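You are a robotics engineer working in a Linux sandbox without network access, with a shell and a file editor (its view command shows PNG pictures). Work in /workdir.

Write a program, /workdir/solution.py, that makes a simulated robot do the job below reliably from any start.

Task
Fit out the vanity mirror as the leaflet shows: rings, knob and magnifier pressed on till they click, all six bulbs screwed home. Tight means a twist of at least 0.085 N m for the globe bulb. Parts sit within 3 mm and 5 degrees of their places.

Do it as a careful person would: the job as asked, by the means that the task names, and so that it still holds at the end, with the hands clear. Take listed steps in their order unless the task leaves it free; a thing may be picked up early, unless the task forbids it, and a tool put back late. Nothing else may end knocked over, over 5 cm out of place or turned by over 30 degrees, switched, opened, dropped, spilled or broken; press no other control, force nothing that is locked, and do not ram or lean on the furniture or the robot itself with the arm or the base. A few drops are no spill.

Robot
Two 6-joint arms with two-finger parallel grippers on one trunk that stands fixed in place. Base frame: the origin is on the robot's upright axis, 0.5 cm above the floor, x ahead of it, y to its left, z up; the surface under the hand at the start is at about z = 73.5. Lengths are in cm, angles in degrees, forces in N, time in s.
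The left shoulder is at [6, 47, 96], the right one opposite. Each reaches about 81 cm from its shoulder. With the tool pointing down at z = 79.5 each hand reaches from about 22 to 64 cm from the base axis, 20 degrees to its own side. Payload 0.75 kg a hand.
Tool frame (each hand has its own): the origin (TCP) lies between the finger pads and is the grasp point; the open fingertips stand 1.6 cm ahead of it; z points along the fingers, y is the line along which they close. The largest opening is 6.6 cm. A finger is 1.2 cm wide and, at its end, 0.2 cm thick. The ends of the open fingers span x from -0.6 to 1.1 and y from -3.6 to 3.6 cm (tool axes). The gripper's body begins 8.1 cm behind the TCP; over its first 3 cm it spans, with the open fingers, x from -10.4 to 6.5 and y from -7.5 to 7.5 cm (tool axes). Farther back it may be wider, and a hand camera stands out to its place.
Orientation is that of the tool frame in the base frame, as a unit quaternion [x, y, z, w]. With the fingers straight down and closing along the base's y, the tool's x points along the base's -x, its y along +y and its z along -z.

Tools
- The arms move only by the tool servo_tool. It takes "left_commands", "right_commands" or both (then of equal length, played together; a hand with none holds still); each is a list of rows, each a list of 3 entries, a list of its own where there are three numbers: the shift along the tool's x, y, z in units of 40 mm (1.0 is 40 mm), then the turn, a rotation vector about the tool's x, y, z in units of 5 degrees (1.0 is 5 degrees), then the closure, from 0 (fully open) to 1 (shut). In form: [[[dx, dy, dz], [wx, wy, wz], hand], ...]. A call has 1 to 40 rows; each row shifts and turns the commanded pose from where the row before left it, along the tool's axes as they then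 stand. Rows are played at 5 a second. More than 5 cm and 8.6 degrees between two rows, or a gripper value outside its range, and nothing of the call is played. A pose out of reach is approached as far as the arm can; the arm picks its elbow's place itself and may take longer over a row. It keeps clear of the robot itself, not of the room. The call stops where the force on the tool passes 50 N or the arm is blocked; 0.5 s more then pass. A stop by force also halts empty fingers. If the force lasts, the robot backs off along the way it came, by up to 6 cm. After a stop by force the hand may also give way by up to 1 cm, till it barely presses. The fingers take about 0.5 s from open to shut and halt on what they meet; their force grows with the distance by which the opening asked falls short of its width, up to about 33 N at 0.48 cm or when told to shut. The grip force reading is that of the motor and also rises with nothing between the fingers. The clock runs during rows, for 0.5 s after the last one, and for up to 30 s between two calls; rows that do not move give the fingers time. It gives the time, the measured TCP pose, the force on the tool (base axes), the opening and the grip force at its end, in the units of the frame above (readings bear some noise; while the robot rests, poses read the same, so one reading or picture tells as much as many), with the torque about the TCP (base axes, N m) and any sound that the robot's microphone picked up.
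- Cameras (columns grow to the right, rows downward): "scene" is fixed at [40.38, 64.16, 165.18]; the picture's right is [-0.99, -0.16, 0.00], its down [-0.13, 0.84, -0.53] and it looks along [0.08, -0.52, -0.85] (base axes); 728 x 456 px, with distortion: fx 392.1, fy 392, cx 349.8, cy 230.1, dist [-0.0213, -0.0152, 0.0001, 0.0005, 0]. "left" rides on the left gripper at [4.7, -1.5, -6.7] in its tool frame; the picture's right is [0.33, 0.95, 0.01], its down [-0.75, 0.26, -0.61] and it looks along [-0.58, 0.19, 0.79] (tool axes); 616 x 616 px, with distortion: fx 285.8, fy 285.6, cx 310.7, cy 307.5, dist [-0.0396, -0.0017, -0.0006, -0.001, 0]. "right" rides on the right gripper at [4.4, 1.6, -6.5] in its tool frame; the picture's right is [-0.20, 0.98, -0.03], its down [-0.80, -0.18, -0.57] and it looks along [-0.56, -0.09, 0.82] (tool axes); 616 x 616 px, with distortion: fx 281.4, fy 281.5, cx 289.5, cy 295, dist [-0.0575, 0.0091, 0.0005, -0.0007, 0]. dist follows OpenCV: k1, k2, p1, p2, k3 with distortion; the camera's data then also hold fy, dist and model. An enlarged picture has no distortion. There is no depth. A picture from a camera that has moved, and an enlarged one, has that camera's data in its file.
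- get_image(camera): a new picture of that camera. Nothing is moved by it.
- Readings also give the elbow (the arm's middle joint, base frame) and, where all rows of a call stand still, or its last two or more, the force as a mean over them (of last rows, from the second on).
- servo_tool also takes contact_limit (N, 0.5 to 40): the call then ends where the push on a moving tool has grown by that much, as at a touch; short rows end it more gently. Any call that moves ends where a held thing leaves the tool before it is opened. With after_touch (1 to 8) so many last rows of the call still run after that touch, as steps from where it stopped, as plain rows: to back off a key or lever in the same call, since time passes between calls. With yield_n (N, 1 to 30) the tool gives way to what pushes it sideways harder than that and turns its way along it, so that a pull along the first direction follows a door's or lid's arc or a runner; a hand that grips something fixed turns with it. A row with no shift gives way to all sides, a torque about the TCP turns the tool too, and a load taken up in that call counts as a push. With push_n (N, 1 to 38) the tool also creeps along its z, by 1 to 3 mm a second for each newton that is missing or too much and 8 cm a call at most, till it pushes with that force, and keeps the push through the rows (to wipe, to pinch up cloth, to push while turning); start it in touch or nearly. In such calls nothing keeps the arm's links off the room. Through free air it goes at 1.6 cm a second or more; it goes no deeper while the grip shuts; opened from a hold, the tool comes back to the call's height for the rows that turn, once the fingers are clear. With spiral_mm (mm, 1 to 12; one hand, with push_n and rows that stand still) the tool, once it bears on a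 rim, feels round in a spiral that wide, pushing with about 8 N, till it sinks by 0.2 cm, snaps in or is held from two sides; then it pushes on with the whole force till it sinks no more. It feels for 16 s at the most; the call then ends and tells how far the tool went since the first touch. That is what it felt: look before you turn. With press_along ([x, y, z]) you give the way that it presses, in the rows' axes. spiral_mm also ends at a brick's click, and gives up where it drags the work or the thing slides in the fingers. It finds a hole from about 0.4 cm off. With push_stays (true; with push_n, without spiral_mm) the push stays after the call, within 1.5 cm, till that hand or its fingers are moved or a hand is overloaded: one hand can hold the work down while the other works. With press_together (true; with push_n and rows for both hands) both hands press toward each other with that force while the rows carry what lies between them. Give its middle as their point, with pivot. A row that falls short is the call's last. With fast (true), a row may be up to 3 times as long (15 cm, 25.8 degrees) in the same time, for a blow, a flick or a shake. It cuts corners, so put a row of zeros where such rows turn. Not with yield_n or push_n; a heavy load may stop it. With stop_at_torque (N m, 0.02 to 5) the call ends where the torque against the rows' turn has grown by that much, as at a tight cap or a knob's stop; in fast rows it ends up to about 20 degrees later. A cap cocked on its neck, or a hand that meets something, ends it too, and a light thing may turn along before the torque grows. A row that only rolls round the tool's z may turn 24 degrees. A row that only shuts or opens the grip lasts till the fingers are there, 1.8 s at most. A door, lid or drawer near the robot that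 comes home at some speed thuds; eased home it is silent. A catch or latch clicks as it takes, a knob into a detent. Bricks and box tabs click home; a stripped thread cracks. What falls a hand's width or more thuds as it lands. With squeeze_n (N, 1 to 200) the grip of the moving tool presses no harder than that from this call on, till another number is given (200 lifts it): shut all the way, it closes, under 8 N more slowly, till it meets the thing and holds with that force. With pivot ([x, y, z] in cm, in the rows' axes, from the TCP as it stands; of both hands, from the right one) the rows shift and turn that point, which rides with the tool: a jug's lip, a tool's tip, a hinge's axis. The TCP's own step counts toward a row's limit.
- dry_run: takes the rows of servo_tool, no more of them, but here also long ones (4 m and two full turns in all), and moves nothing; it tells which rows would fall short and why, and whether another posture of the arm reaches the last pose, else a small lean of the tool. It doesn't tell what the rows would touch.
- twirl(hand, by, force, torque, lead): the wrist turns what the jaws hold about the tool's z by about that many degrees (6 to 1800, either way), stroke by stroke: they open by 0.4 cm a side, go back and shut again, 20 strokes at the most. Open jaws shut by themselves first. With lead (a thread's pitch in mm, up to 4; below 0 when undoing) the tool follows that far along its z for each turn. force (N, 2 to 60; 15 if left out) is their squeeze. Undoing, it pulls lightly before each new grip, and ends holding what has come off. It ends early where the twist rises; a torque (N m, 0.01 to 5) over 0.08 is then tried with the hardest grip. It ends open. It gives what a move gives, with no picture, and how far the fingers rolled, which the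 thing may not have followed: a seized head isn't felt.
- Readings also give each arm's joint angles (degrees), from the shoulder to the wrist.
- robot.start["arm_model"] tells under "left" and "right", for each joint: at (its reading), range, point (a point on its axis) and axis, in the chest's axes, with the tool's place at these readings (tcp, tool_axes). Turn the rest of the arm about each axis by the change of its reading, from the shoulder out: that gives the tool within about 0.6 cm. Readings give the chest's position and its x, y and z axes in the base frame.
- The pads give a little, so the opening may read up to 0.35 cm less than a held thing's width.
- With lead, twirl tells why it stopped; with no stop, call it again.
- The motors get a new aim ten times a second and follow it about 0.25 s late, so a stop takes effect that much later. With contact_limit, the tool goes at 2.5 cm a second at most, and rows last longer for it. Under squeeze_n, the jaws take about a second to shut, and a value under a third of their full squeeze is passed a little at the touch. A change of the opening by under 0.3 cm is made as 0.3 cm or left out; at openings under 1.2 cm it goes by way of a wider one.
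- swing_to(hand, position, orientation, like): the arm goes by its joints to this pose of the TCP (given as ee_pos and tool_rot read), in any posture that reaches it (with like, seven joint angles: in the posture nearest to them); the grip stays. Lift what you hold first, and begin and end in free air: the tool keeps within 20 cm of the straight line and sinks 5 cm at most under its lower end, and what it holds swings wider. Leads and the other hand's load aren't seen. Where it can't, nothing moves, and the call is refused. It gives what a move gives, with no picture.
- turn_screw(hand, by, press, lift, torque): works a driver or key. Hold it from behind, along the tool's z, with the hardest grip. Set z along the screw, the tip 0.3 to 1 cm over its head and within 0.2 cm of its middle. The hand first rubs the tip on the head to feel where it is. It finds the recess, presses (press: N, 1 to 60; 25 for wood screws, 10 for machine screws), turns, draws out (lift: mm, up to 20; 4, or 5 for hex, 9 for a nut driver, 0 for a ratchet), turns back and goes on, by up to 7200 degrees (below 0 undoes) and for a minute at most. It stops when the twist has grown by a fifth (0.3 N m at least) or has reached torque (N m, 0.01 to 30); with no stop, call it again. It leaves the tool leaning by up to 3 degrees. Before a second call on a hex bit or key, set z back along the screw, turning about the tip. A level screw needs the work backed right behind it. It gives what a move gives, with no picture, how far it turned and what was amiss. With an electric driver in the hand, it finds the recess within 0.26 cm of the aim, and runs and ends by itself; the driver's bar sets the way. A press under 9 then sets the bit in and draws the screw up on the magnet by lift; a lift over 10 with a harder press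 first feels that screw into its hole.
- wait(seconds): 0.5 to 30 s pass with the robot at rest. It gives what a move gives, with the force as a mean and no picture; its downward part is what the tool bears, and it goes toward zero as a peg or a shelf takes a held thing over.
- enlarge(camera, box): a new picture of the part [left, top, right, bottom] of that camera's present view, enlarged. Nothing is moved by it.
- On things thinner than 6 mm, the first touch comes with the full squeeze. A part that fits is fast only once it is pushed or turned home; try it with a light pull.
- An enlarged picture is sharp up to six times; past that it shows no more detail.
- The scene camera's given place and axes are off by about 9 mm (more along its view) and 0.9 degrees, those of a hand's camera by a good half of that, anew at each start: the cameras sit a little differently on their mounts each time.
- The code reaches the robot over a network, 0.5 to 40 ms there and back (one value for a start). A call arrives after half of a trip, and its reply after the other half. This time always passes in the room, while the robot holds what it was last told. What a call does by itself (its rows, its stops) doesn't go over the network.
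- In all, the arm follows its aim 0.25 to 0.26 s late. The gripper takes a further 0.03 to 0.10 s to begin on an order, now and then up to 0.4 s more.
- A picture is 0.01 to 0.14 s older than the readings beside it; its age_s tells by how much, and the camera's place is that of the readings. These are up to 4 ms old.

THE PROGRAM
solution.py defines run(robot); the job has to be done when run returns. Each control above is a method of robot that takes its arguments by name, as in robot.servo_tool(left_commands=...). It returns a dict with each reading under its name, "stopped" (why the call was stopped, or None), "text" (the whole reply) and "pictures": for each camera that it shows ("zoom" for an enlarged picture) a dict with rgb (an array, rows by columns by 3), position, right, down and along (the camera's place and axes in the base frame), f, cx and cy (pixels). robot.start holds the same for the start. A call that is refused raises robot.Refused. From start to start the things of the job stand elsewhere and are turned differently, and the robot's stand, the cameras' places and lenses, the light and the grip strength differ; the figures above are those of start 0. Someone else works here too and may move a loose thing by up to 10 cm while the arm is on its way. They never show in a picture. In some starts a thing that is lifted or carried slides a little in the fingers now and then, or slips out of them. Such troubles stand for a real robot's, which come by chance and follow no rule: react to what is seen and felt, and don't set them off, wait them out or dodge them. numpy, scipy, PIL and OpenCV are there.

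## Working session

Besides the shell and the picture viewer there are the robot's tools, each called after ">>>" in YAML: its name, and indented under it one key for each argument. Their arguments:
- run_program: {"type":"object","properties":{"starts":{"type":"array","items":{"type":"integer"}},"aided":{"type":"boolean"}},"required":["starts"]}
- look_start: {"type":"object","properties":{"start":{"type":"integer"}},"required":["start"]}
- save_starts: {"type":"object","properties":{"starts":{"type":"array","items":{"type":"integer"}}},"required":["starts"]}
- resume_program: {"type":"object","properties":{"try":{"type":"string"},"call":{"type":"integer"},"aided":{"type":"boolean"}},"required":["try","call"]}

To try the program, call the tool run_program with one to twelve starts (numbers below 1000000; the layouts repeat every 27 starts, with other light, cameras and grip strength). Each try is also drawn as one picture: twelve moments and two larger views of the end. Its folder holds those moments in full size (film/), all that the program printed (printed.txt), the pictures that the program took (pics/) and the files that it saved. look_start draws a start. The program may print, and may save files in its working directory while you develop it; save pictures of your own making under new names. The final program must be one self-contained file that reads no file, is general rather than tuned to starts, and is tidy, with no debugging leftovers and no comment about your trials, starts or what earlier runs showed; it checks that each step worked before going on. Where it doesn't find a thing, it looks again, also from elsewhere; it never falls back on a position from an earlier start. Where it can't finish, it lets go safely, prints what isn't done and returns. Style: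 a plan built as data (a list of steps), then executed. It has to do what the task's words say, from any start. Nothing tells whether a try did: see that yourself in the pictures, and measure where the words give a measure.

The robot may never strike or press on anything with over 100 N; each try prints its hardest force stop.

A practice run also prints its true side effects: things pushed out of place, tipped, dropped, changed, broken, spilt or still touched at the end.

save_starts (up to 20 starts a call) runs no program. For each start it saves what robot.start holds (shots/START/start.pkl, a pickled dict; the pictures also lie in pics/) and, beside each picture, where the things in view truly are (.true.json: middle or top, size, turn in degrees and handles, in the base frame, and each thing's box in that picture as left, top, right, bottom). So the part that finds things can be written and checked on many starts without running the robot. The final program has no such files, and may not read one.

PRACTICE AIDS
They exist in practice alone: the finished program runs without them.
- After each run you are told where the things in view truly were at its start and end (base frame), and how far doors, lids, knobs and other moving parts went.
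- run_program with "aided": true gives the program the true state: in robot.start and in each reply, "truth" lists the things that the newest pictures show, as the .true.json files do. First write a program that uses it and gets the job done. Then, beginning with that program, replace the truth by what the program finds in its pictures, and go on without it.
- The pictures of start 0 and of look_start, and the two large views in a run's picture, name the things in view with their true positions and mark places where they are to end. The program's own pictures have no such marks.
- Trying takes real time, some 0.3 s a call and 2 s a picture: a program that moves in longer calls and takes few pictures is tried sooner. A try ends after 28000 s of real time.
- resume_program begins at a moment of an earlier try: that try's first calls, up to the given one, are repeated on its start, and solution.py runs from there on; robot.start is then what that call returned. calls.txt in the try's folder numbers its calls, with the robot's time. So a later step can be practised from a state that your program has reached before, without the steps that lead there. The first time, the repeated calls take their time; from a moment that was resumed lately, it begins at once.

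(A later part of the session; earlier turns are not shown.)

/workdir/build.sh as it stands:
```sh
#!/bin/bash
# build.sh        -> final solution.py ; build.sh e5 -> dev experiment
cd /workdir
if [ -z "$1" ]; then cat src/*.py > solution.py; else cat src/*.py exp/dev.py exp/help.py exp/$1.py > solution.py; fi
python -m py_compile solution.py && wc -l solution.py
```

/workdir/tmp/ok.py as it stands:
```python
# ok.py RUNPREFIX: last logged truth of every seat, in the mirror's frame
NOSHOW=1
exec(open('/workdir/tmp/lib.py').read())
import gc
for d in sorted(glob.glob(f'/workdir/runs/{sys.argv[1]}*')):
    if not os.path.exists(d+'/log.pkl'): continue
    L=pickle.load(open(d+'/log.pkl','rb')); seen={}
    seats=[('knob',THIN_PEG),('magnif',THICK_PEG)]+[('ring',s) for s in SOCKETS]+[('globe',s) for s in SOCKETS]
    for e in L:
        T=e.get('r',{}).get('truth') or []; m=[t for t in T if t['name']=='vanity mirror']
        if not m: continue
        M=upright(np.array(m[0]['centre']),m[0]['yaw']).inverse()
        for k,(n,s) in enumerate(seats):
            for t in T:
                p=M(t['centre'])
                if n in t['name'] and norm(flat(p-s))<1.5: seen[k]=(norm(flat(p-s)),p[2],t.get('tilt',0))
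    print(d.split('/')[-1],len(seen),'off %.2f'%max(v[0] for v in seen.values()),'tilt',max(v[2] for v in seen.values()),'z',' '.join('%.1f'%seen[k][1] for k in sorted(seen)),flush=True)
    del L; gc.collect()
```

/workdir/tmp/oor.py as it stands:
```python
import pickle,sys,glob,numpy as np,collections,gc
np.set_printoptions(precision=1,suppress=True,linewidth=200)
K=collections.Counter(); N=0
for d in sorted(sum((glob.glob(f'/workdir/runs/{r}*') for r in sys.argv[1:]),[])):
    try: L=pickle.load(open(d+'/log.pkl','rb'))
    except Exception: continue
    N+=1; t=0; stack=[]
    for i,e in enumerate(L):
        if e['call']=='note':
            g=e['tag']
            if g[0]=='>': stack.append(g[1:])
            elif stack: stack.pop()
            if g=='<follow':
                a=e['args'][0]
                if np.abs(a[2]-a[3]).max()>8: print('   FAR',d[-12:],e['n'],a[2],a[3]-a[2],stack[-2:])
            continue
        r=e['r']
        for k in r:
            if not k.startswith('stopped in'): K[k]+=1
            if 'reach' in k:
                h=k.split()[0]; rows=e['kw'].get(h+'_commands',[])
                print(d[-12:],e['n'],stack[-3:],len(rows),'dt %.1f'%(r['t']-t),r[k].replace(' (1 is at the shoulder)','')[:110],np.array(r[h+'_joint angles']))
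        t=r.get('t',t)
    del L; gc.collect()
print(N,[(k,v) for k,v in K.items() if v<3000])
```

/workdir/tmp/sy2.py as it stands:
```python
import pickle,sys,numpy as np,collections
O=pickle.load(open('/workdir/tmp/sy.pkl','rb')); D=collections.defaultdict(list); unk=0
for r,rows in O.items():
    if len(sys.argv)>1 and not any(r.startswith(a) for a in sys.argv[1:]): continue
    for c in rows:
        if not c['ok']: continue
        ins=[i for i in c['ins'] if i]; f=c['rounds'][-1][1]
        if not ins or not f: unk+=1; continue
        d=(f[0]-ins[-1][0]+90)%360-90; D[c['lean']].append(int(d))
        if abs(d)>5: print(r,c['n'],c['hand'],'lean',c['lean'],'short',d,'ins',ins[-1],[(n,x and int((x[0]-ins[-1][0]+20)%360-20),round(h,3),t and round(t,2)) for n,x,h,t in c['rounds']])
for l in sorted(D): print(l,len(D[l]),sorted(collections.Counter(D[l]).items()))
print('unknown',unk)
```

>>> run_program:
  starts: [701,702,703,704,705,706,707,708,709,710,711,712]
  aided: true

```text
start 701: the program ran to its end; ended at 1654 s after 925 calls; force stops 0; side effects: none; picture: runs/078_start701/film.png
truly, at the start (base frame, cm): vanity mirror middle [40.9, -5.1, 75.7], turned -100.0 degrees; trim ring middle [47.6, -48.1, 74.2], turned -49.0 degrees; trim ring middle [42.1, -40.9, 74.2], turned -41.0 degrees; trim ring middle [48.1, -34.4, 74.2], turned 124.0 degrees; trim ring middle [39.0, -30.5, 74.2], turned -153.0 degrees; trim ring middle [60.3, -41.4, 74.2], turned -171.0 degrees; trim ring middle [57.8, -16.3, 74.2], turned 44.0 degrees; globe bulb middle [58.1, 13.3, 75.2], turned -166.0 degrees; globe bulb middle [65.5, 20.6, 75.1], turned 150.0 degrees; globe bulb middle [60.5, -4.0, 75.1], turned -33.0 degrees; globe bulb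 middle [28.4, 22.3, 75.1], turned -6.0 degrees; globe bulb middle [57.6, 22.9, 75.2], turned -179.0 degrees; globe bulb middle [30.1, 30.3, 75.1], turned -131.0 degrees; dimmer knob middle [34.4, -39.9, 74.4], turned -167.0 degrees; magnifying mirror middle [39.1, -54.8, 74.3], turned 60.0 degrees; bulb rack middle [42.6, 19.5, 74.6], turned -92.0 degrees
truly, at the end (base frame, cm): vanity mirror middle [41.3, -6.0, 75.7], turned -109.0 degrees; trim ring middle [53.6, 1.9, 76.8], turned -171.0 degrees; trim ring middle [45.6, 4.7, 76.8], turned -172.0 degrees; trim ring middle [37.9, -17.1, 76.8], turned 177.0 degrees; trim ring middle [45.9, -20.0, 76.8], turned 34.0 degrees; trim ring middle [29.9, -14.3, 76.8], turned -106.0 degrees; trim ring middle [37.6, 7.6, 76.8], turned 154.0 degrees; globe bulb middle [29.9, -14.3, 79.5], turned -21.0 degrees; globe bulb middle [37.6, 7.6, 79.5], turned 0.0 degrees; globe bulb middle [45.9, -20.0, 79.5], turned -146.0 degrees; globe bulb middle [53.6, 1.9, 79.5], turned 11.0 degrees; globe bulb middle [37.9, -17.1, 79.5], turned 34.0 degrees; globe bulb middle [45.6, 4.7, 79.5], turned -16.0 degrees; dimmer knob middle [30.5, -6.5, 77.1], turned 64.0 degrees; magnifying mirror middle [33.0, 0.6, 76.9], turned 5.0 degrees; bulb rack middle [42.6, 19.8, 74.6], turned -93.0 degrees
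The mirror is fitted out.
calls 925 pics 145 t 1654 cpu 63

start 702: the program ran to its end; ended at 2168 s after 1223 calls; force stops 0; side effects: none; picture: runs/078_start702/film.png
truly, at the start (base frame, cm): vanity mirror middle [52.8, 6.6, 75.6], turned -102.0 degrees; trim ring middle [57.7, -17.9, 74.1], turned -90.0 degrees; trim ring middle [45.6, -36.5, 74.1], turned -11.0 degrees; trim ring middle [43.1, -25.7, 74.1], turned 157.0 degrees; trim ring middle [53.0, -21.4, 74.1], turned -124.0 degrees; trim ring middle [39.3, -32.5, 74.1], turned -60.0 degrees; trim ring middle [55.7, -27.3, 74.1], turned -63.0 degrees; globe bulb middle [72.7, 27.7, 75.1], turned 75.0 degrees; globe bulb middle [53.7, 43.5, 75.1], turned 165.0 degrees; globe bulb middle [64.2, 41.3, 75.7], turned -163.0 degrees; globe bulb middle [70.6, 37.9, 75.1], turned 17.0 degrees; globe bulb middle [46.0, 49.3, 75.0], turned 26.0 degrees; globe bulb middle [43.2, 35.5, 75.0], turned 142.0 degrees; dimmer knob middle [55.4, -37.0, 74.3], turned 28.0 degrees; magnifying mirror middle [63.7, -22.7, 74.2], turned 172.0 degrees; bulb rack middle [56.0, 32.2, 74.5], turned 86.0 degrees
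truly, at the end (base frame, cm): vanity mirror middle [52.8, 5.7, 75.6], turned -107.0 degrees; trim ring middle [49.9, -5.5, 76.7], turned -57.0 degrees; trim ring middle [64.9, 14.0, 76.7], turned 145.0 degrees; trim ring middle [58.0, -8.1, 76.7], turned 16.0 degrees; trim ring middle [56.8, 16.6, 76.7], turned -24.0 degrees; trim ring middle [41.7, -3.0, 76.7], turned -140.0 degrees; trim ring middle [48.7, 19.1, 76.7], turned 21.0 degrees; globe bulb middle [48.7, 19.1, 79.3], turned -14.0 degrees; globe bulb middle [58.0, -8.1, 79.3], turned 145.0 degrees; globe bulb middle [64.9, 14.0, 79.3], turned 26.0 degrees; globe bulb middle [56.8, 16.6, 79.3], turned -1.0 degrees; globe bulb middle [49.9, -5.5, 79.3], turned 69.0 degrees; globe bulb middle [41.7, -3.0, 79.3], turned 123.0 degrees; dimmer knob middle [42.1, 4.8, 76.9], turned -118.0 degrees; magnifying mirror middle [44.3, 12.0, 76.8], turned 136.0 degrees; bulb rack middle [56.0, 32.2, 74.5], turned 86.0 degrees
The mirror is fitted out.
calls 1223 pics 172 t 2168 cpu 70

start 703: the program ran to its end; ended at 1974 s after 1117 calls; force stops 0; side effects: none; picture: runs/078_start703/film.png
truly, at the start (base frame, cm): 
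truly, at the end (base frame, cm): 
Setback: the ring is no longer where it was
The mirror is fitted out.
calls 1117 pics 172 t 1974 cpu 74

start 704: the program ran to its end; ended at 1785 s after 1034 calls; force stops 0; side effects: none; picture: runs/078_start704/film.png
truly, at the start (base frame, cm): vanity mirror middle [44.5, 5.1, 75.4], turned -96.0 degrees; trim ring middle [33.6, -28.3, 74.0], turned 1.0 degrees; trim ring middle [52.9, -20.6, 74.0], turned 144.0 degrees; trim ring middle [41.6, -22.2, 74.0], turned -48.0 degrees; trim ring middle [31.2, -23.0, 74.0], turned -98.0 degrees; trim ring middle [39.9, -32.8, 74.0], turned 118.0 degrees; trim ring middle [69.0, -24.3, 74.0], turned 109.0 degrees; globe bulb middle [30.9, 30.1, 74.9], turned 146.0 degrees; globe bulb middle [61.6, 49.2, 74.8], turned -34.0 degrees; globe bulb middle [38.5, 47.7, 74.8], turned -25.0 degrees; globe bulb middle [54.1, 23.7, 75.4], turned 11.0 degrees; globe bulb middle [62.6, 35.5, 74.9], turned 134.0 degrees; globe bulb middle [44.3, 26.1, 75.6], turned 149.0 degrees; dimmer knob middle [32.6, -12.9, 74.2], turned 141.0 degrees; magnifying mirror middle [53.6, -36.4, 74.1], turned 36.0 degrees; bulb rack middle [45.6, 33.9, 74.4], turned -95.0 degrees
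truly, at the end (base frame, cm): vanity mirror middle [43.6, 5.4, 75.4], turned -96.0 degrees; trim ring middle [45.3, 16.9, 76.6], turned -13.0 degrees; trim ring middle [51.2, -7.1, 76.6], turned -169.0 degrees; trim ring middle [34.3, -5.2, 76.6], turned 11.0 degrees; trim ring middle [53.8, 15.9, 76.6], turned 174.0 degrees; trim ring middle [42.8, -6.2, 76.6], turned 117.0 degrees; trim ring middle [36.9, 17.8, 76.6], turned -25.0 degrees; globe bulb middle [36.9, 17.8, 79.2], turned -16.0 degrees; globe bulb middle [51.2, -7.1, 79.2], turned 57.0 degrees; globe bulb middle [42.8, -6.2, 79.2], turned 89.0 degrees; globe bulb middle [53.8, 15.9, 79.2], turned -28.0 degrees; globe bulb middle [34.3, -5.2, 79.2], turned 105.0 degrees; globe bulb middle [45.3, 16.9, 79.2], turned 136.0 degrees; dimmer knob middle [33.2, 2.5, 76.8], turned 140.0 degrees; magnifying mirror middle [34.0, 10.0, 76.7], turned -131.0 degrees; bulb rack middle [45.6, 33.9, 74.4], turned -95.0 degrees
The mirror is fitted out.
calls 1034 pics 163 t 1785 cpu 67

start 705: the program ran to its end; ended at 1902 s after 1087 calls; force stops 0; side effects: none; picture: runs/078_start705/film.png
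truly, at the start (base frame, cm): vanity mirror middle [48.3, -8.1, 76.1], turned -97.0 degrees; trim ring middle [40.7, -26.0, 74.6], turned 63.0 degrees; trim ring middle [32.6, -28.9, 74.6], turned -176.0 degrees; trim ring middle [56.5, -27.7, 74.6], turned -94.0 degrees; trim ring middle [39.5, -46.1, 74.6], turned -30.0 degrees; trim ring middle [66.0, -24.1, 74.6], turned -138.0 degrees; trim ring middle [63.3, -34.0, 74.6], turned -143.0 degrees; globe bulb middle [68.6, 9.1, 75.5], turned 170.0 degrees; globe bulb middle [75.8, 21.3, 75.5], turned -152.0 degrees; globe bulb middle [46.2, 36.5, 75.5], turned -74.0 degrees; globe bulb middle [34.3, 23.1, 75.4], turned 66.0 degrees; globe bulb middle [40.6, 11.8, 75.6], turned -101.0 degrees; globe bulb middle [63.2, 14.6, 75.6], turned 167.0 degrees; dimmer knob middle [58.9, -36.0, 74.8], turned -62.0 degrees; magnifying mirror middle [56.2, -43.2, 74.7], turned -129.0 degrees; bulb rack middle [52.1, 20.9, 75.0], turned -94.0 degrees
truly, at the end (base frame, cm): vanity mirror middle [47.5, -8.0, 76.1], turned -97.0 degrees; trim ring middle [54.9, -20.7, 77.2], turned -139.0 degrees; trim ring middle [49.4, 3.4, 77.2], turned 77.0 degrees; trim ring middle [46.5, -19.6, 77.2], turned 28.0 degrees; trim ring middle [57.9, 2.3, 77.2], turned 162.0 degrees; trim ring middle [41.0, 4.5, 77.2], turned -121.0 degrees; trim ring middle [38.0, -18.5, 77.2], turned 41.0 degrees; globe bulb middle [54.9, -20.7, 79.8], turned -135.0 degrees; globe bulb middle [46.5, -19.6, 79.8], turned -167.0 degrees; globe bulb middle [57.9, 2.3, 79.8], turned 47.0 degrees; globe bulb middle [38.0, -18.5, 79.8], turned 46.0 degrees; globe bulb middle [49.4, 3.4, 79.8], turned -2.0 degrees; globe bulb middle [41.0, 4.5, 79.8],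 turned -15.0 degrees; dimmer knob middle [37.0, -10.7, 77.4], turned 87.0 degrees; magnifying mirror middle [38.0, -3.3, 77.3], turned -69.0 degrees; bulb rack middle [52.0, 20.9, 75.0], turned -94.0 degrees
The mirror is fitted out.
calls 1087 pics 161 t 1902 cpu 75

start 706: the program ran to its end; ended at 1840 s after 1051 calls; force stops 0; side effects: none; picture: runs/078_start706/film.png
truly, at the start (base frame, cm): vanity mirror middle [47.1, 2.8, 76.2], turned -87.0 degrees; trim ring middle [46.9, -30.6, 74.7], turned 22.0 degrees; trim ring middle [57.2, -27.4, 74.7], turned 124.0 degrees; trim ring middle [52.7, -38.5, 74.7], turned 117.0 degrees; trim ring middle [65.6, -32.5, 74.7], turned 66.0 degrees; trim ring middle [36.5, -38.5, 74.7], turned 114.0 degrees; trim ring middle [30.8, -14.4, 74.7], turned -14.0 degrees; globe bulb middle [61.0, 22.2, 75.7], turned 89.0 degrees; globe bulb middle [51.2, 22.7, 75.7], turned 85.0 degrees; globe bulb middle [64.9, 32.0, 75.6], turned -30.0 degrees; globe bulb middle [44.5, 40.0, 75.6], turned -161.0 degrees; globe bulb middle [66.4, 10.0, 75.6], turned -8.0 degrees; globe bulb middle [30.3, 29.9, 75.6], turned -170.0 degrees; dimmer knob middle [33.4, -21.8, 75.0], turned 163.0 degrees; magnifying mirror middle [46.9, -20.4, 74.8], turned -26.0 degrees; bulb rack middle [45.7, 30.8, 75.1], turned 93.0 degrees
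truly, at the end (base frame, cm): vanity mirror middle [46.6, 3.1, 76.2], turned -87.0 degrees; trim ring middle [47.7, -8.5, 77.4], turned 10.0 degrees; trim ring middle [38.0, 14.3, 77.4], turned -89.0 degrees; trim ring middle [46.4, 14.7, 77.4], turned 86.0 degrees; trim ring middle [56.2, -8.0, 77.4], turned -95.0 degrees; trim ring middle [54.9, 15.2, 77.4], turned -14.0 degrees; globe bulb middle [46.4, 14.7, 80.0], turned -14.0 degrees; globe bulb middle [56.2, -8.0, 80.0], turned 179.0 degrees; globe bulb middle [39.2, -8.9, 80.0], turned 75.0 degrees; globe bulb middle [38.0, 14.3, 80.0], turned 15.0 degrees; globe bulb middle [47.7, -8.5, 80.0], turned 31.0 degrees; globe bulb middle [54.9, 15.2, 80.0], turned -15.0 degrees; magnifying mirror middle [36.4, 6.1, 77.5], turned 155.0 degrees; bulb rack middle [45.7, 30.8, 75.1], turned 93.0 degrees
Setback: the knob is no longer where it was
The mirror is fitted out.
calls 1051 pics 178 t 1840 cpu 80

start 707: the program ran to its end; ended at 1801 s after 1019 calls; force stops 0; side effects: none; picture: runs/078_start707/film.png
truly, at the start (base frame, cm): vanity mirror middle [43.3, 13.4, 77.0], turned 5.0 degrees; trim ring middle [56.1, -9.0, 75.5], turned 125.0 degrees; trim ring middle [49.4, -20.0, 75.5], turned -72.0 degrees; trim ring middle [43.6, -22.4, 75.5], turned 108.0 degrees; trim ring middle [39.5, -15.8, 75.5], turned -101.0 degrees; trim ring middle [56.8, -17.2, 75.5], turned 20.0 degrees; trim ring middle [62.6, -28.1, 75.5], turned 81.0 degrees; globe bulb middle [27.7, 36.7, 76.4], turned -155.0 degrees; globe bulb middle [28.9, 53.4, 76.5], turned 123.0 degrees; globe bulb middle [62.4, 36.8, 76.4], turned 160.0 degrees; globe bulb middle [37.5, 30.8, 76.5], turned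 -103.0 degrees; globe bulb middle [44.9, 53.7, 76.5], turned -49.0 degrees; globe bulb middle [64.9, 32.5, 76.5], turned 172.0 degrees; dimmer knob middle [46.6, -28.6, 75.7], turned -113.0 degrees; magnifying mirror middle [40.8, -4.6, 75.6], turned -50.0 degrees; bulb rack middle [42.6, 39.6, 75.9], turned -89.0 degrees
truly, at the end (base frame, cm): vanity mirror middle [42.9, 13.8, 77.0], turned 5.0 degrees; trim ring middle [30.5, 21.8, 78.1], turned 36.0 degrees; trim ring middle [54.4, 15.3, 78.1], turned 13.0 degrees; trim ring middle [55.1, 6.8, 78.1], turned 29.0 degrees; trim ring middle [32.0, 4.9, 78.1], turned -9.0 degrees; trim ring middle [31.3, 13.4, 78.1], turned 133.0 degrees; globe bulb middle [31.3, 13.4, 80.8], turned 91.0 degrees; globe bulb middle [55.1, 6.8, 80.8], turned 122.0 degrees; globe bulb middle [54.4, 15.3, 80.8], turned 15.0 degrees; globe bulb middle [30.5, 21.8, 80.8], turned -14.0 degrees; globe bulb middle [32.0, 4.9, 80.8], turned 105.0 degrees; dimmer knob middle [47.7, 4.2, 78.4], turned 67.0 degrees; magnifying mirror middle [40.2, 3.6, 78.2], turned 101.0 degrees; bulb rack middle [42.6, 39.6, 75.9], turned -89.0 degrees
The mirror is fitted out.
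calls 1019 pics 159 t 1801 cpu 69

start 708: the program ran to its end; ended at 1663 s after 945 calls; force stops 0; side effects: none; picture: runs/078_start708/film.png
truly, at the start (base frame, cm): vanity mirror middle [44.7, 4.1, 76.5], turned -83.0 degrees; trim ring middle [65.9, -8.1, 75.1], turned -158.0 degrees; trim ring middle [47.5, -33.3, 75.1], turned 174.0 degrees; trim ring middle [58.5, -17.8, 75.1], turned 6.0 degrees; trim ring middle [49.3, -17.4, 75.1], turned -103.0 degrees; trim ring middle [57.3, -26.7, 75.1], turned 111.0 degrees; trim ring middle [38.9, -19.8, 75.1], turned 80.0 degrees; globe bulb middle [47.5, 44.5, 75.9], turned 31.0 degrees; globe bulb middle [62.5, 28.9, 75.9], turned -161.0 degrees; globe bulb middle [28.1, 38.9, 76.0], turned 155.0 degrees; globe bulb middle [40.9, 42.9, 76.0], turned -90.0 degrees; globe bulb middle [25.6, 15.1, 76.0], turned -53.0 degrees; globe bulb middle [54.9, 45.8, 75.9], turned 80.0 degrees; dimmer knob middle [32.0, -27.6, 75.3], turned -109.0 degrees; magnifying mirror middle [35.1, -33.1, 75.2], turned -46.0 degrees; bulb rack middle [41.3, 31.1, 75.5], turned -83.0 degrees
truly, at the end (base frame, cm): vanity mirror middle [44.4, 4.0, 76.5], turned -84.0 degrees; trim ring middle [54.6, -6.6, 77.7], turned -100.0 degrees; trim ring middle [43.6, 15.6, 77.7], turned -15.0 degrees; trim ring middle [35.2, 14.7, 77.7], turned 76.0 degrees; trim ring middle [37.7, -8.4, 77.7], turned -137.0 degrees; trim ring middle [52.1, 16.5, 77.7], turned 33.0 degrees; trim ring middle [46.1, -7.5, 77.7], turned -7.0 degrees; globe bulb middle [46.1, -7.5, 80.3], turned 44.0 degrees; globe bulb middle [37.7, -8.4, 80.3], turned 75.0 degrees; globe bulb middle [54.6, -6.6, 80.3], turned 63.0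 degrees; globe bulb middle [43.6, 15.6, 80.3], turned 17.0 degrees; globe bulb middle [35.2, 14.7, 80.3], turned -1.0 degrees; globe bulb middle [52.1, 16.5, 80.3], turned -29.0 degrees; dimmer knob middle [34.9, -1.0, 77.9], turned -109.0 degrees; magnifying mirror middle [34.1, 6.4, 77.8], turned 73.0 degrees; bulb rack middle [41.3, 31.1, 75.5], turned -83.0 degrees
The mirror is fitted out.
calls 945 pics 149 t 1663 cpu 59

start 709: the program ran to its end; ended at 1927 s after 1098 calls; force stops 0; side effects: none; picture: runs/078_start709/film.png
truly, at the start (base frame, cm): 
truly, at the end (base frame, cm): 
Setback: the ring is no longer where it was
The mirror is fitted out.
calls 1098 pics 172 t 1927 cpu 76

start 710: the program ran to its end; ended at 1800 s after 1015 calls; force stops 0; side effects: none; picture: runs/078_start710/film.png
truly, at the start (base frame, cm): vanity mirror middle [45.7, 7.4, 76.9], turned -87.0 degrees; trim ring middle [69.3, -22.5, 75.5], turned 160.0 degrees; trim ring middle [50.0, -16.1, 75.5], turned 26.0 degrees; trim ring middle [37.2, -13.8, 75.5], turned 145.0 degrees; trim ring middle [63.8, -19.9, 75.5], turned -163.0 degrees; trim ring middle [46.0, -30.9, 75.5], turned 158.0 degrees; trim ring middle [32.7, -27.9, 75.5], turned -20.0 degrees; globe bulb middle [68.4, 33.7, 76.3], turned 12.0 degrees; globe bulb middle [29.6, 27.3, 76.4], turned 115.0 degrees; globe bulb middle [35.3, 52.4, 76.4], turned 87.0 degrees; globe bulb middle [58.6, 47.4, 76.4], turned -69.0 degrees; globe bulb middle [31.1, 38.6, 76.3], turned -8.0 degrees; globe bulb middle [29.4, 43.9, 76.4], turned 137.0 degrees; dimmer knob middle [28.3, 5.5, 75.7], turned -116.0 degrees; magnifying mirror middle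 [64.1, 6.6, 75.6], turned -77.0 degrees; bulb rack middle [44.1, 35.9, 75.9], turned -89.0 degrees
truly, at the end (base frame, cm): vanity mirror middle [44.8, 7.7, 76.9], turned -87.0 degrees; trim ring middle [36.2, 18.9, 78.1], turned 114.0 degrees; trim ring middle [45.9, -3.8, 78.1], turned 38.0 degrees; trim ring middle [54.4, -3.4, 78.1], turned -6.0 degrees; trim ring middle [44.7, 19.3, 78.1], turned 165.0 degrees; trim ring middle [37.4, -4.2, 78.1], turned -37.0 degrees; trim ring middle [53.2, 19.8, 78.1], turned -66.0 degrees; globe bulb middle [44.7, 19.3, 80.7], turned -14.0 degrees; globe bulb middle [45.9, -3.8, 80.7], turned 90.0 degrees; globe bulb middle [54.4, -3.4, 80.7], turned 46.0 degrees; globe bulb middle [37.4, -4.2, 80.7], turned 106.0 degrees; globe bulb middle [36.2, 18.9, 80.7], turned -17.0 degrees; globe bulb middle [53.2, 19.8, 80.7], turned -14.0 degrees; dimmer knob middle [35.0, 3.2, 78.3], turned -72.0 degrees; magnifying mirror middle [34.6, 10.7, 78.2], turned -3.0 degrees; bulb rack middle [44.1, 35.9, 75.9], turned -89.0 degrees
The mirror is fitted out.
calls 1015 pics 152 t 1800 cpu 60

start 711: the program ran to its end; ended at 1656 s after 909 calls; force stops 0; side effects: none; picture: runs/078_start711/film.png
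truly, at the start (base frame, cm): vanity mirror middle [48.5, 0.6, 76.5], turned -92.0 degrees; trim ring middle [64.6, -32.5, 75.1], turned -48.0 degrees; trim ring middle [55.4, -24.6, 75.1], turned 141.0 degrees; trim ring middle [52.4, -34.2, 75.1], turned -6.0 degrees; trim ring middle [31.0, -26.4, 75.1], turned -128.0 degrees; trim ring middle [34.9, -43.5, 75.1], turned -174.0 degrees; trim ring middle [38.5, -26.8, 75.1], turned -127.0 degrees; globe bulb middle [60.2, 23.4, 76.0], turned -17.0 degrees; globe bulb middle [55.6, 41.3, 76.0], turned 96.0 degrees; globe bulb middle [42.3, 40.0, 76.0], turned -154.0 degrees; globe bulb middle [28.9, 33.4, 76.0], turned -24.0 degrees; globe bulb middle [29.2, 23.6, 76.0], turned -3.0 degrees; globe bulb middle [60.7, 33.2, 75.9], turned 174.0 degrees; dimmer knob middle [29.1, 6.0, 75.3], turned 154.0 degrees; magnifying mirror middle [43.7, -33.8, 75.2], turned -130.0 degrees; bulb rack middle [43.4, 28.9, 75.5], turned -86.0 degrees
truly, at the end (base frame, cm): vanity mirror middle [48.4, 0.6, 76.5], turned -94.0 degrees; trim ring middle [41.1, 12.7, 77.7], turned 9.0 degrees; trim ring middle [39.7, -10.4, 77.7], turned -53.0 degrees; trim ring middle [56.7, -11.5, 77.7], turned 144.0 degrees; trim ring middle [58.1, 11.7, 77.7], turned 51.0 degrees; trim ring middle [49.6, 12.2, 77.7], turned -10.0 degrees; trim ring middle [48.2, -11.0, 77.7], turned 129.0 degrees; globe bulb middle [41.1, 12.7, 80.3], turned -14.0 degrees; globe bulb middle [49.6, 12.2, 80.3], turned 0.0 degrees; globe bulb middle [56.7, -11.5, 80.3], turned 180.0 degrees; globe bulb middle [58.1, 11.7, 80.3], turned 14.0 degrees; globe bulb middle [48.2, -11.0, 80.3], turned 60.0 degrees; globe bulb middle [39.7, -10.4, 80.3], turned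 73.0 degrees; dimmer knob middle [38.2, -2.7, 77.9], turned -19.0 degrees; magnifying mirror middle [38.6, 4.8, 77.8], turned 32.0 degrees; bulb rack middle [43.4, 28.9, 75.5], turned -86.0 degrees
The mirror is fitted out.
calls 909 pics 143 t 1656 cpu 57

start 712: the program ran to its end; ended at 1730 s after 1007 calls; force stops 0; side effects: none; picture: runs/078_start712/film.png
truly, at the start (base frame, cm): vanity mirror middle [43.6, 0.3, 76.3], turned -95.0 degrees; trim ring middle [60.9, -3.8, 74.9], turned 77.0 degrees; trim ring middle [27.9, -36.2, 74.9], turned -95.0 degrees; trim ring middle [48.4, -19.9, 74.9], turned 91.0 degrees; trim ring middle [41.7, -37.6, 74.9], turned -46.0 degrees; trim ring middle [52.1, -40.7, 74.9], turned -128.0 degrees; trim ring middle [56.2, -22.5, 74.9], turned -112.0 degrees; globe bulb middle [39.2, 41.8, 75.8], turned 27.0 degrees; globe bulb middle [55.7, 43.7, 75.8], turned -29.0 degrees; globe bulb middle [70.8, 30.2, 75.8], turned 164.0 degrees; globe bulb middle [35.0, 21.8, 75.8], turned 158.0 degrees; globe bulb middle [67.7, 15.5, 75.7], turned 0.0 degrees; globe bulb middle [51.6, 18.1, 75.7], turned 90.0 degrees; dimmer knob middle [27.9, -28.8, 75.1], turned -3.0 degrees; magnifying mirror middle [32.0, -19.6, 75.0], turned 165.0 degrees; bulb rack middle [50.9, 28.9, 75.3], turned -90.0 degrees
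truly, at the end (base frame, cm): vanity mirror middle [42.7, 0.5, 76.3], turned -94.0 degrees; trim ring middle [50.9, -11.7, 77.5], turned -178.0 degrees; trim ring middle [44.0, 12.0, 77.5], turned 171.0 degrees; trim ring middle [35.5, 12.6, 77.5], turned 31.0 degrees; trim ring middle [52.4, 11.4, 77.5], turned -59.0 degrees; trim ring middle [42.4, -11.1, 77.5], turned -8.0 degrees; trim ring middle [33.9, -10.6, 77.5], turned -7.0 degrees; globe bulb middle [42.4, -11.1, 80.1], turned 77.0 degrees; globe bulb middle [33.9, -10.6, 80.1], turned 63.0 degrees; globe bulb middle [44.0, 12.0, 80.1], turned 30.0 degrees; globe bulb middle [50.9, -11.7, 80.1], turned 32.0 degrees; globe bulb middle [35.5, 12.6, 80.1], turned -17.0 degrees; globe bulb middle [52.4, 11.4, 80.1], turned 2.0 degrees; dimmer knob middle [32.4, -2.8, 77.7], turned 28.0 degrees; magnifying mirror middle [32.9, 4.6, 77.6], turned -164.0 degrees; bulb rack middle [50.9, 28.9, 75.3], turned -90.0 degrees
Setback: the mirror is not where it was
The mirror is fitted out.
calls 1007 pics 168 t 1730 cpu 73
```

```bash
cd /workdir; python tmp/ok.py 078; python tmp/sy.py 078; python tmp/sy2.py 078 | cut -c1-300; python tmp/oor.py 078 | cut -c1-200 | head -8; python tmp/an.py 078_start712 0 1100 | grep -B14 -A6 -m1 "not where" | cut -c1-200
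```

```text
078_start701 14 off 0.17 tilt 0 z 1.4 1.2 1.1 1.1 1.1 1.1 1.1 1.1 3.8 3.8 3.8 3.8 3.8 3.8
078_start702 14 off 0.19 tilt 0 z 1.3 1.2 1.1 1.1 1.1 1.1 1.1 1.1 3.7 3.7 3.7 3.7 3.7 3.7
078_start703 12 off 0.19 tilt 0 z 1.4 1.3 1.2 1.2 1.2 1.2 1.2 1.2 3.8 3.8 3.8 3.8
078_start704 14 off 0.17 tilt 0 z 1.4 1.3 1.2 1.2 1.2 1.2 1.2 1.2 3.8 3.8 3.8 3.8 3.8 3.8
078_start705 14 off 0.15 tilt 0 z 1.3 1.2 1.1 1.1 1.1 1.1 1.1 1.1 3.7 3.7 3.7 3.7 3.7 3.7
078_start706 14 off 0.09 tilt 0 z 1.4 1.3 1.2 1.2 1.2 1.2 1.2 1.2 3.8 3.8 3.8 3.8 3.8 3.8
078_start707 14 off 0.11 tilt 0 z 1.4 1.2 1.1 1.1 1.1 1.1 1.1 1.1 3.8 3.8 3.8 3.8 3.8 3.8
078_start708 14 off 0.09 tilt 0 z 1.4 1.3 1.2 1.2 1.2 1.2 1.2 1.2 3.8 3.8 3.8 3.8 3.8 3.8
078_start709 12 off 0.10 tilt 0 z 1.4 1.3 1.2 1.2 1.2 1.2 1.2 1.2 3.8 3.8 3.8 3.8
078_start710 14 off 0.10 tilt 0 z 1.4 1.3 1.2 1.2 1.2 1.2 1.2 1.2 3.8 3.8 3.8 3.8 3.8 3.8
078_start711 14 off 0.18 tilt 0 z 1.4 1.3 1.2 1.2 1.2 1.2 1.2 1.2 3.8 3.8 3.8 3.8 3.8 3.8
078_start712 14 off 0.11 tilt 0 z 1.4 1.3 1.2 1.2 1.2 1.2 1.2 1.2 3.8 3.8 3.8 3.8 3.8 3.8
078_start708 702 left lean 0 short -14.0 ins (69.0, np.float64(5.0), 0) [(710, -16, np.float64(5.446), None), (724, 47, np.float64(4.908), None), (738, 38, np.float64(4.618), None), (759, -14, np.float64(4.581), np.float64(0.26))]
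0 38 [(-14, 1), (-1, 12), (0, 18), (1, 6), (2, 1)]
8 6 [(0, 4), (1, 2)]
15 10 [(0, 6), (1, 3), (2, 1)]
20 4 [(-1, 1), (0, 2), (2, 1)]
25 3 [(0, 3)]
30 2 [(-1, 1), (0, 1)]
unknown 9
12 [('text', 1946), ('truth', 1946), ('arm_model', 12), ('taken', 1934), ('heard', 96), ('the right tool went since the first touch', 11), ('the left tool went since the first touch', 4)]
656  locate 0.94 [ 0.12  0.06 -0.1  -0.2   0.64 -0.07]
661  load 0.91 75 [-0.05 -0.02  0.03 -0.32  0.35 -0.38] w3.65
661   put_on
665  mirror True 0.84 345 [0.04 0.01 0.   0.04]
665  load 0.85 73 [-0.01  0.01  0.02  0.07  0.44 -0.2 ] w3.65
668  mirror True 0.90 247 [-0.    0.   -0.   -0.02]
668  load 0.79 65 [ 0.    0.    0.02 -0.11 -0.48 -0.18] w3.65
671  mirror True 0.90 186 [-0.02  0.01  0.    0.12]
671  load 0.37 34 [-0.02  0.    0.01  0.15  2.77 -0.35] w3.65
674  screw left lean 8 [np.float64(-168.0), np.float64(168.0)]
679  mirror True 0.89 98 [-0.03 -0.01 -0.    0.02]
682  mirror True 0.95 98 [ 0.01 -0.   -0.    0.05]
682   bulb_height 5.427 0.98
699  mirror False 0.25 140 [0. 0. 0. 0.]
699 !sight_mirror the mirror is not where it was
699 !bulb_height the mirror is not where it was
699 !screw the mirror is not where it was
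699   recover
748  mirror True 0.99 493 [-0.26  0.17 -0.    0.81]
748  mirror True 0.92 526 [ 0.   -0.   -0.    0.01]
748  mirror True 0.93 507 [ 0.01 -0.    0.   -0.01]
```

```bash
cd /workdir && ./build.sh && md5sum solution.py bak/solution_ctx14b.py
```

```text
2251 solution.py
691c207a7c7ae6f7ff9d60b1877b0398  solution.py
691c207a7c7ae6f7ff9d60b1877b0398  bak/solution_ctx14b.py
```

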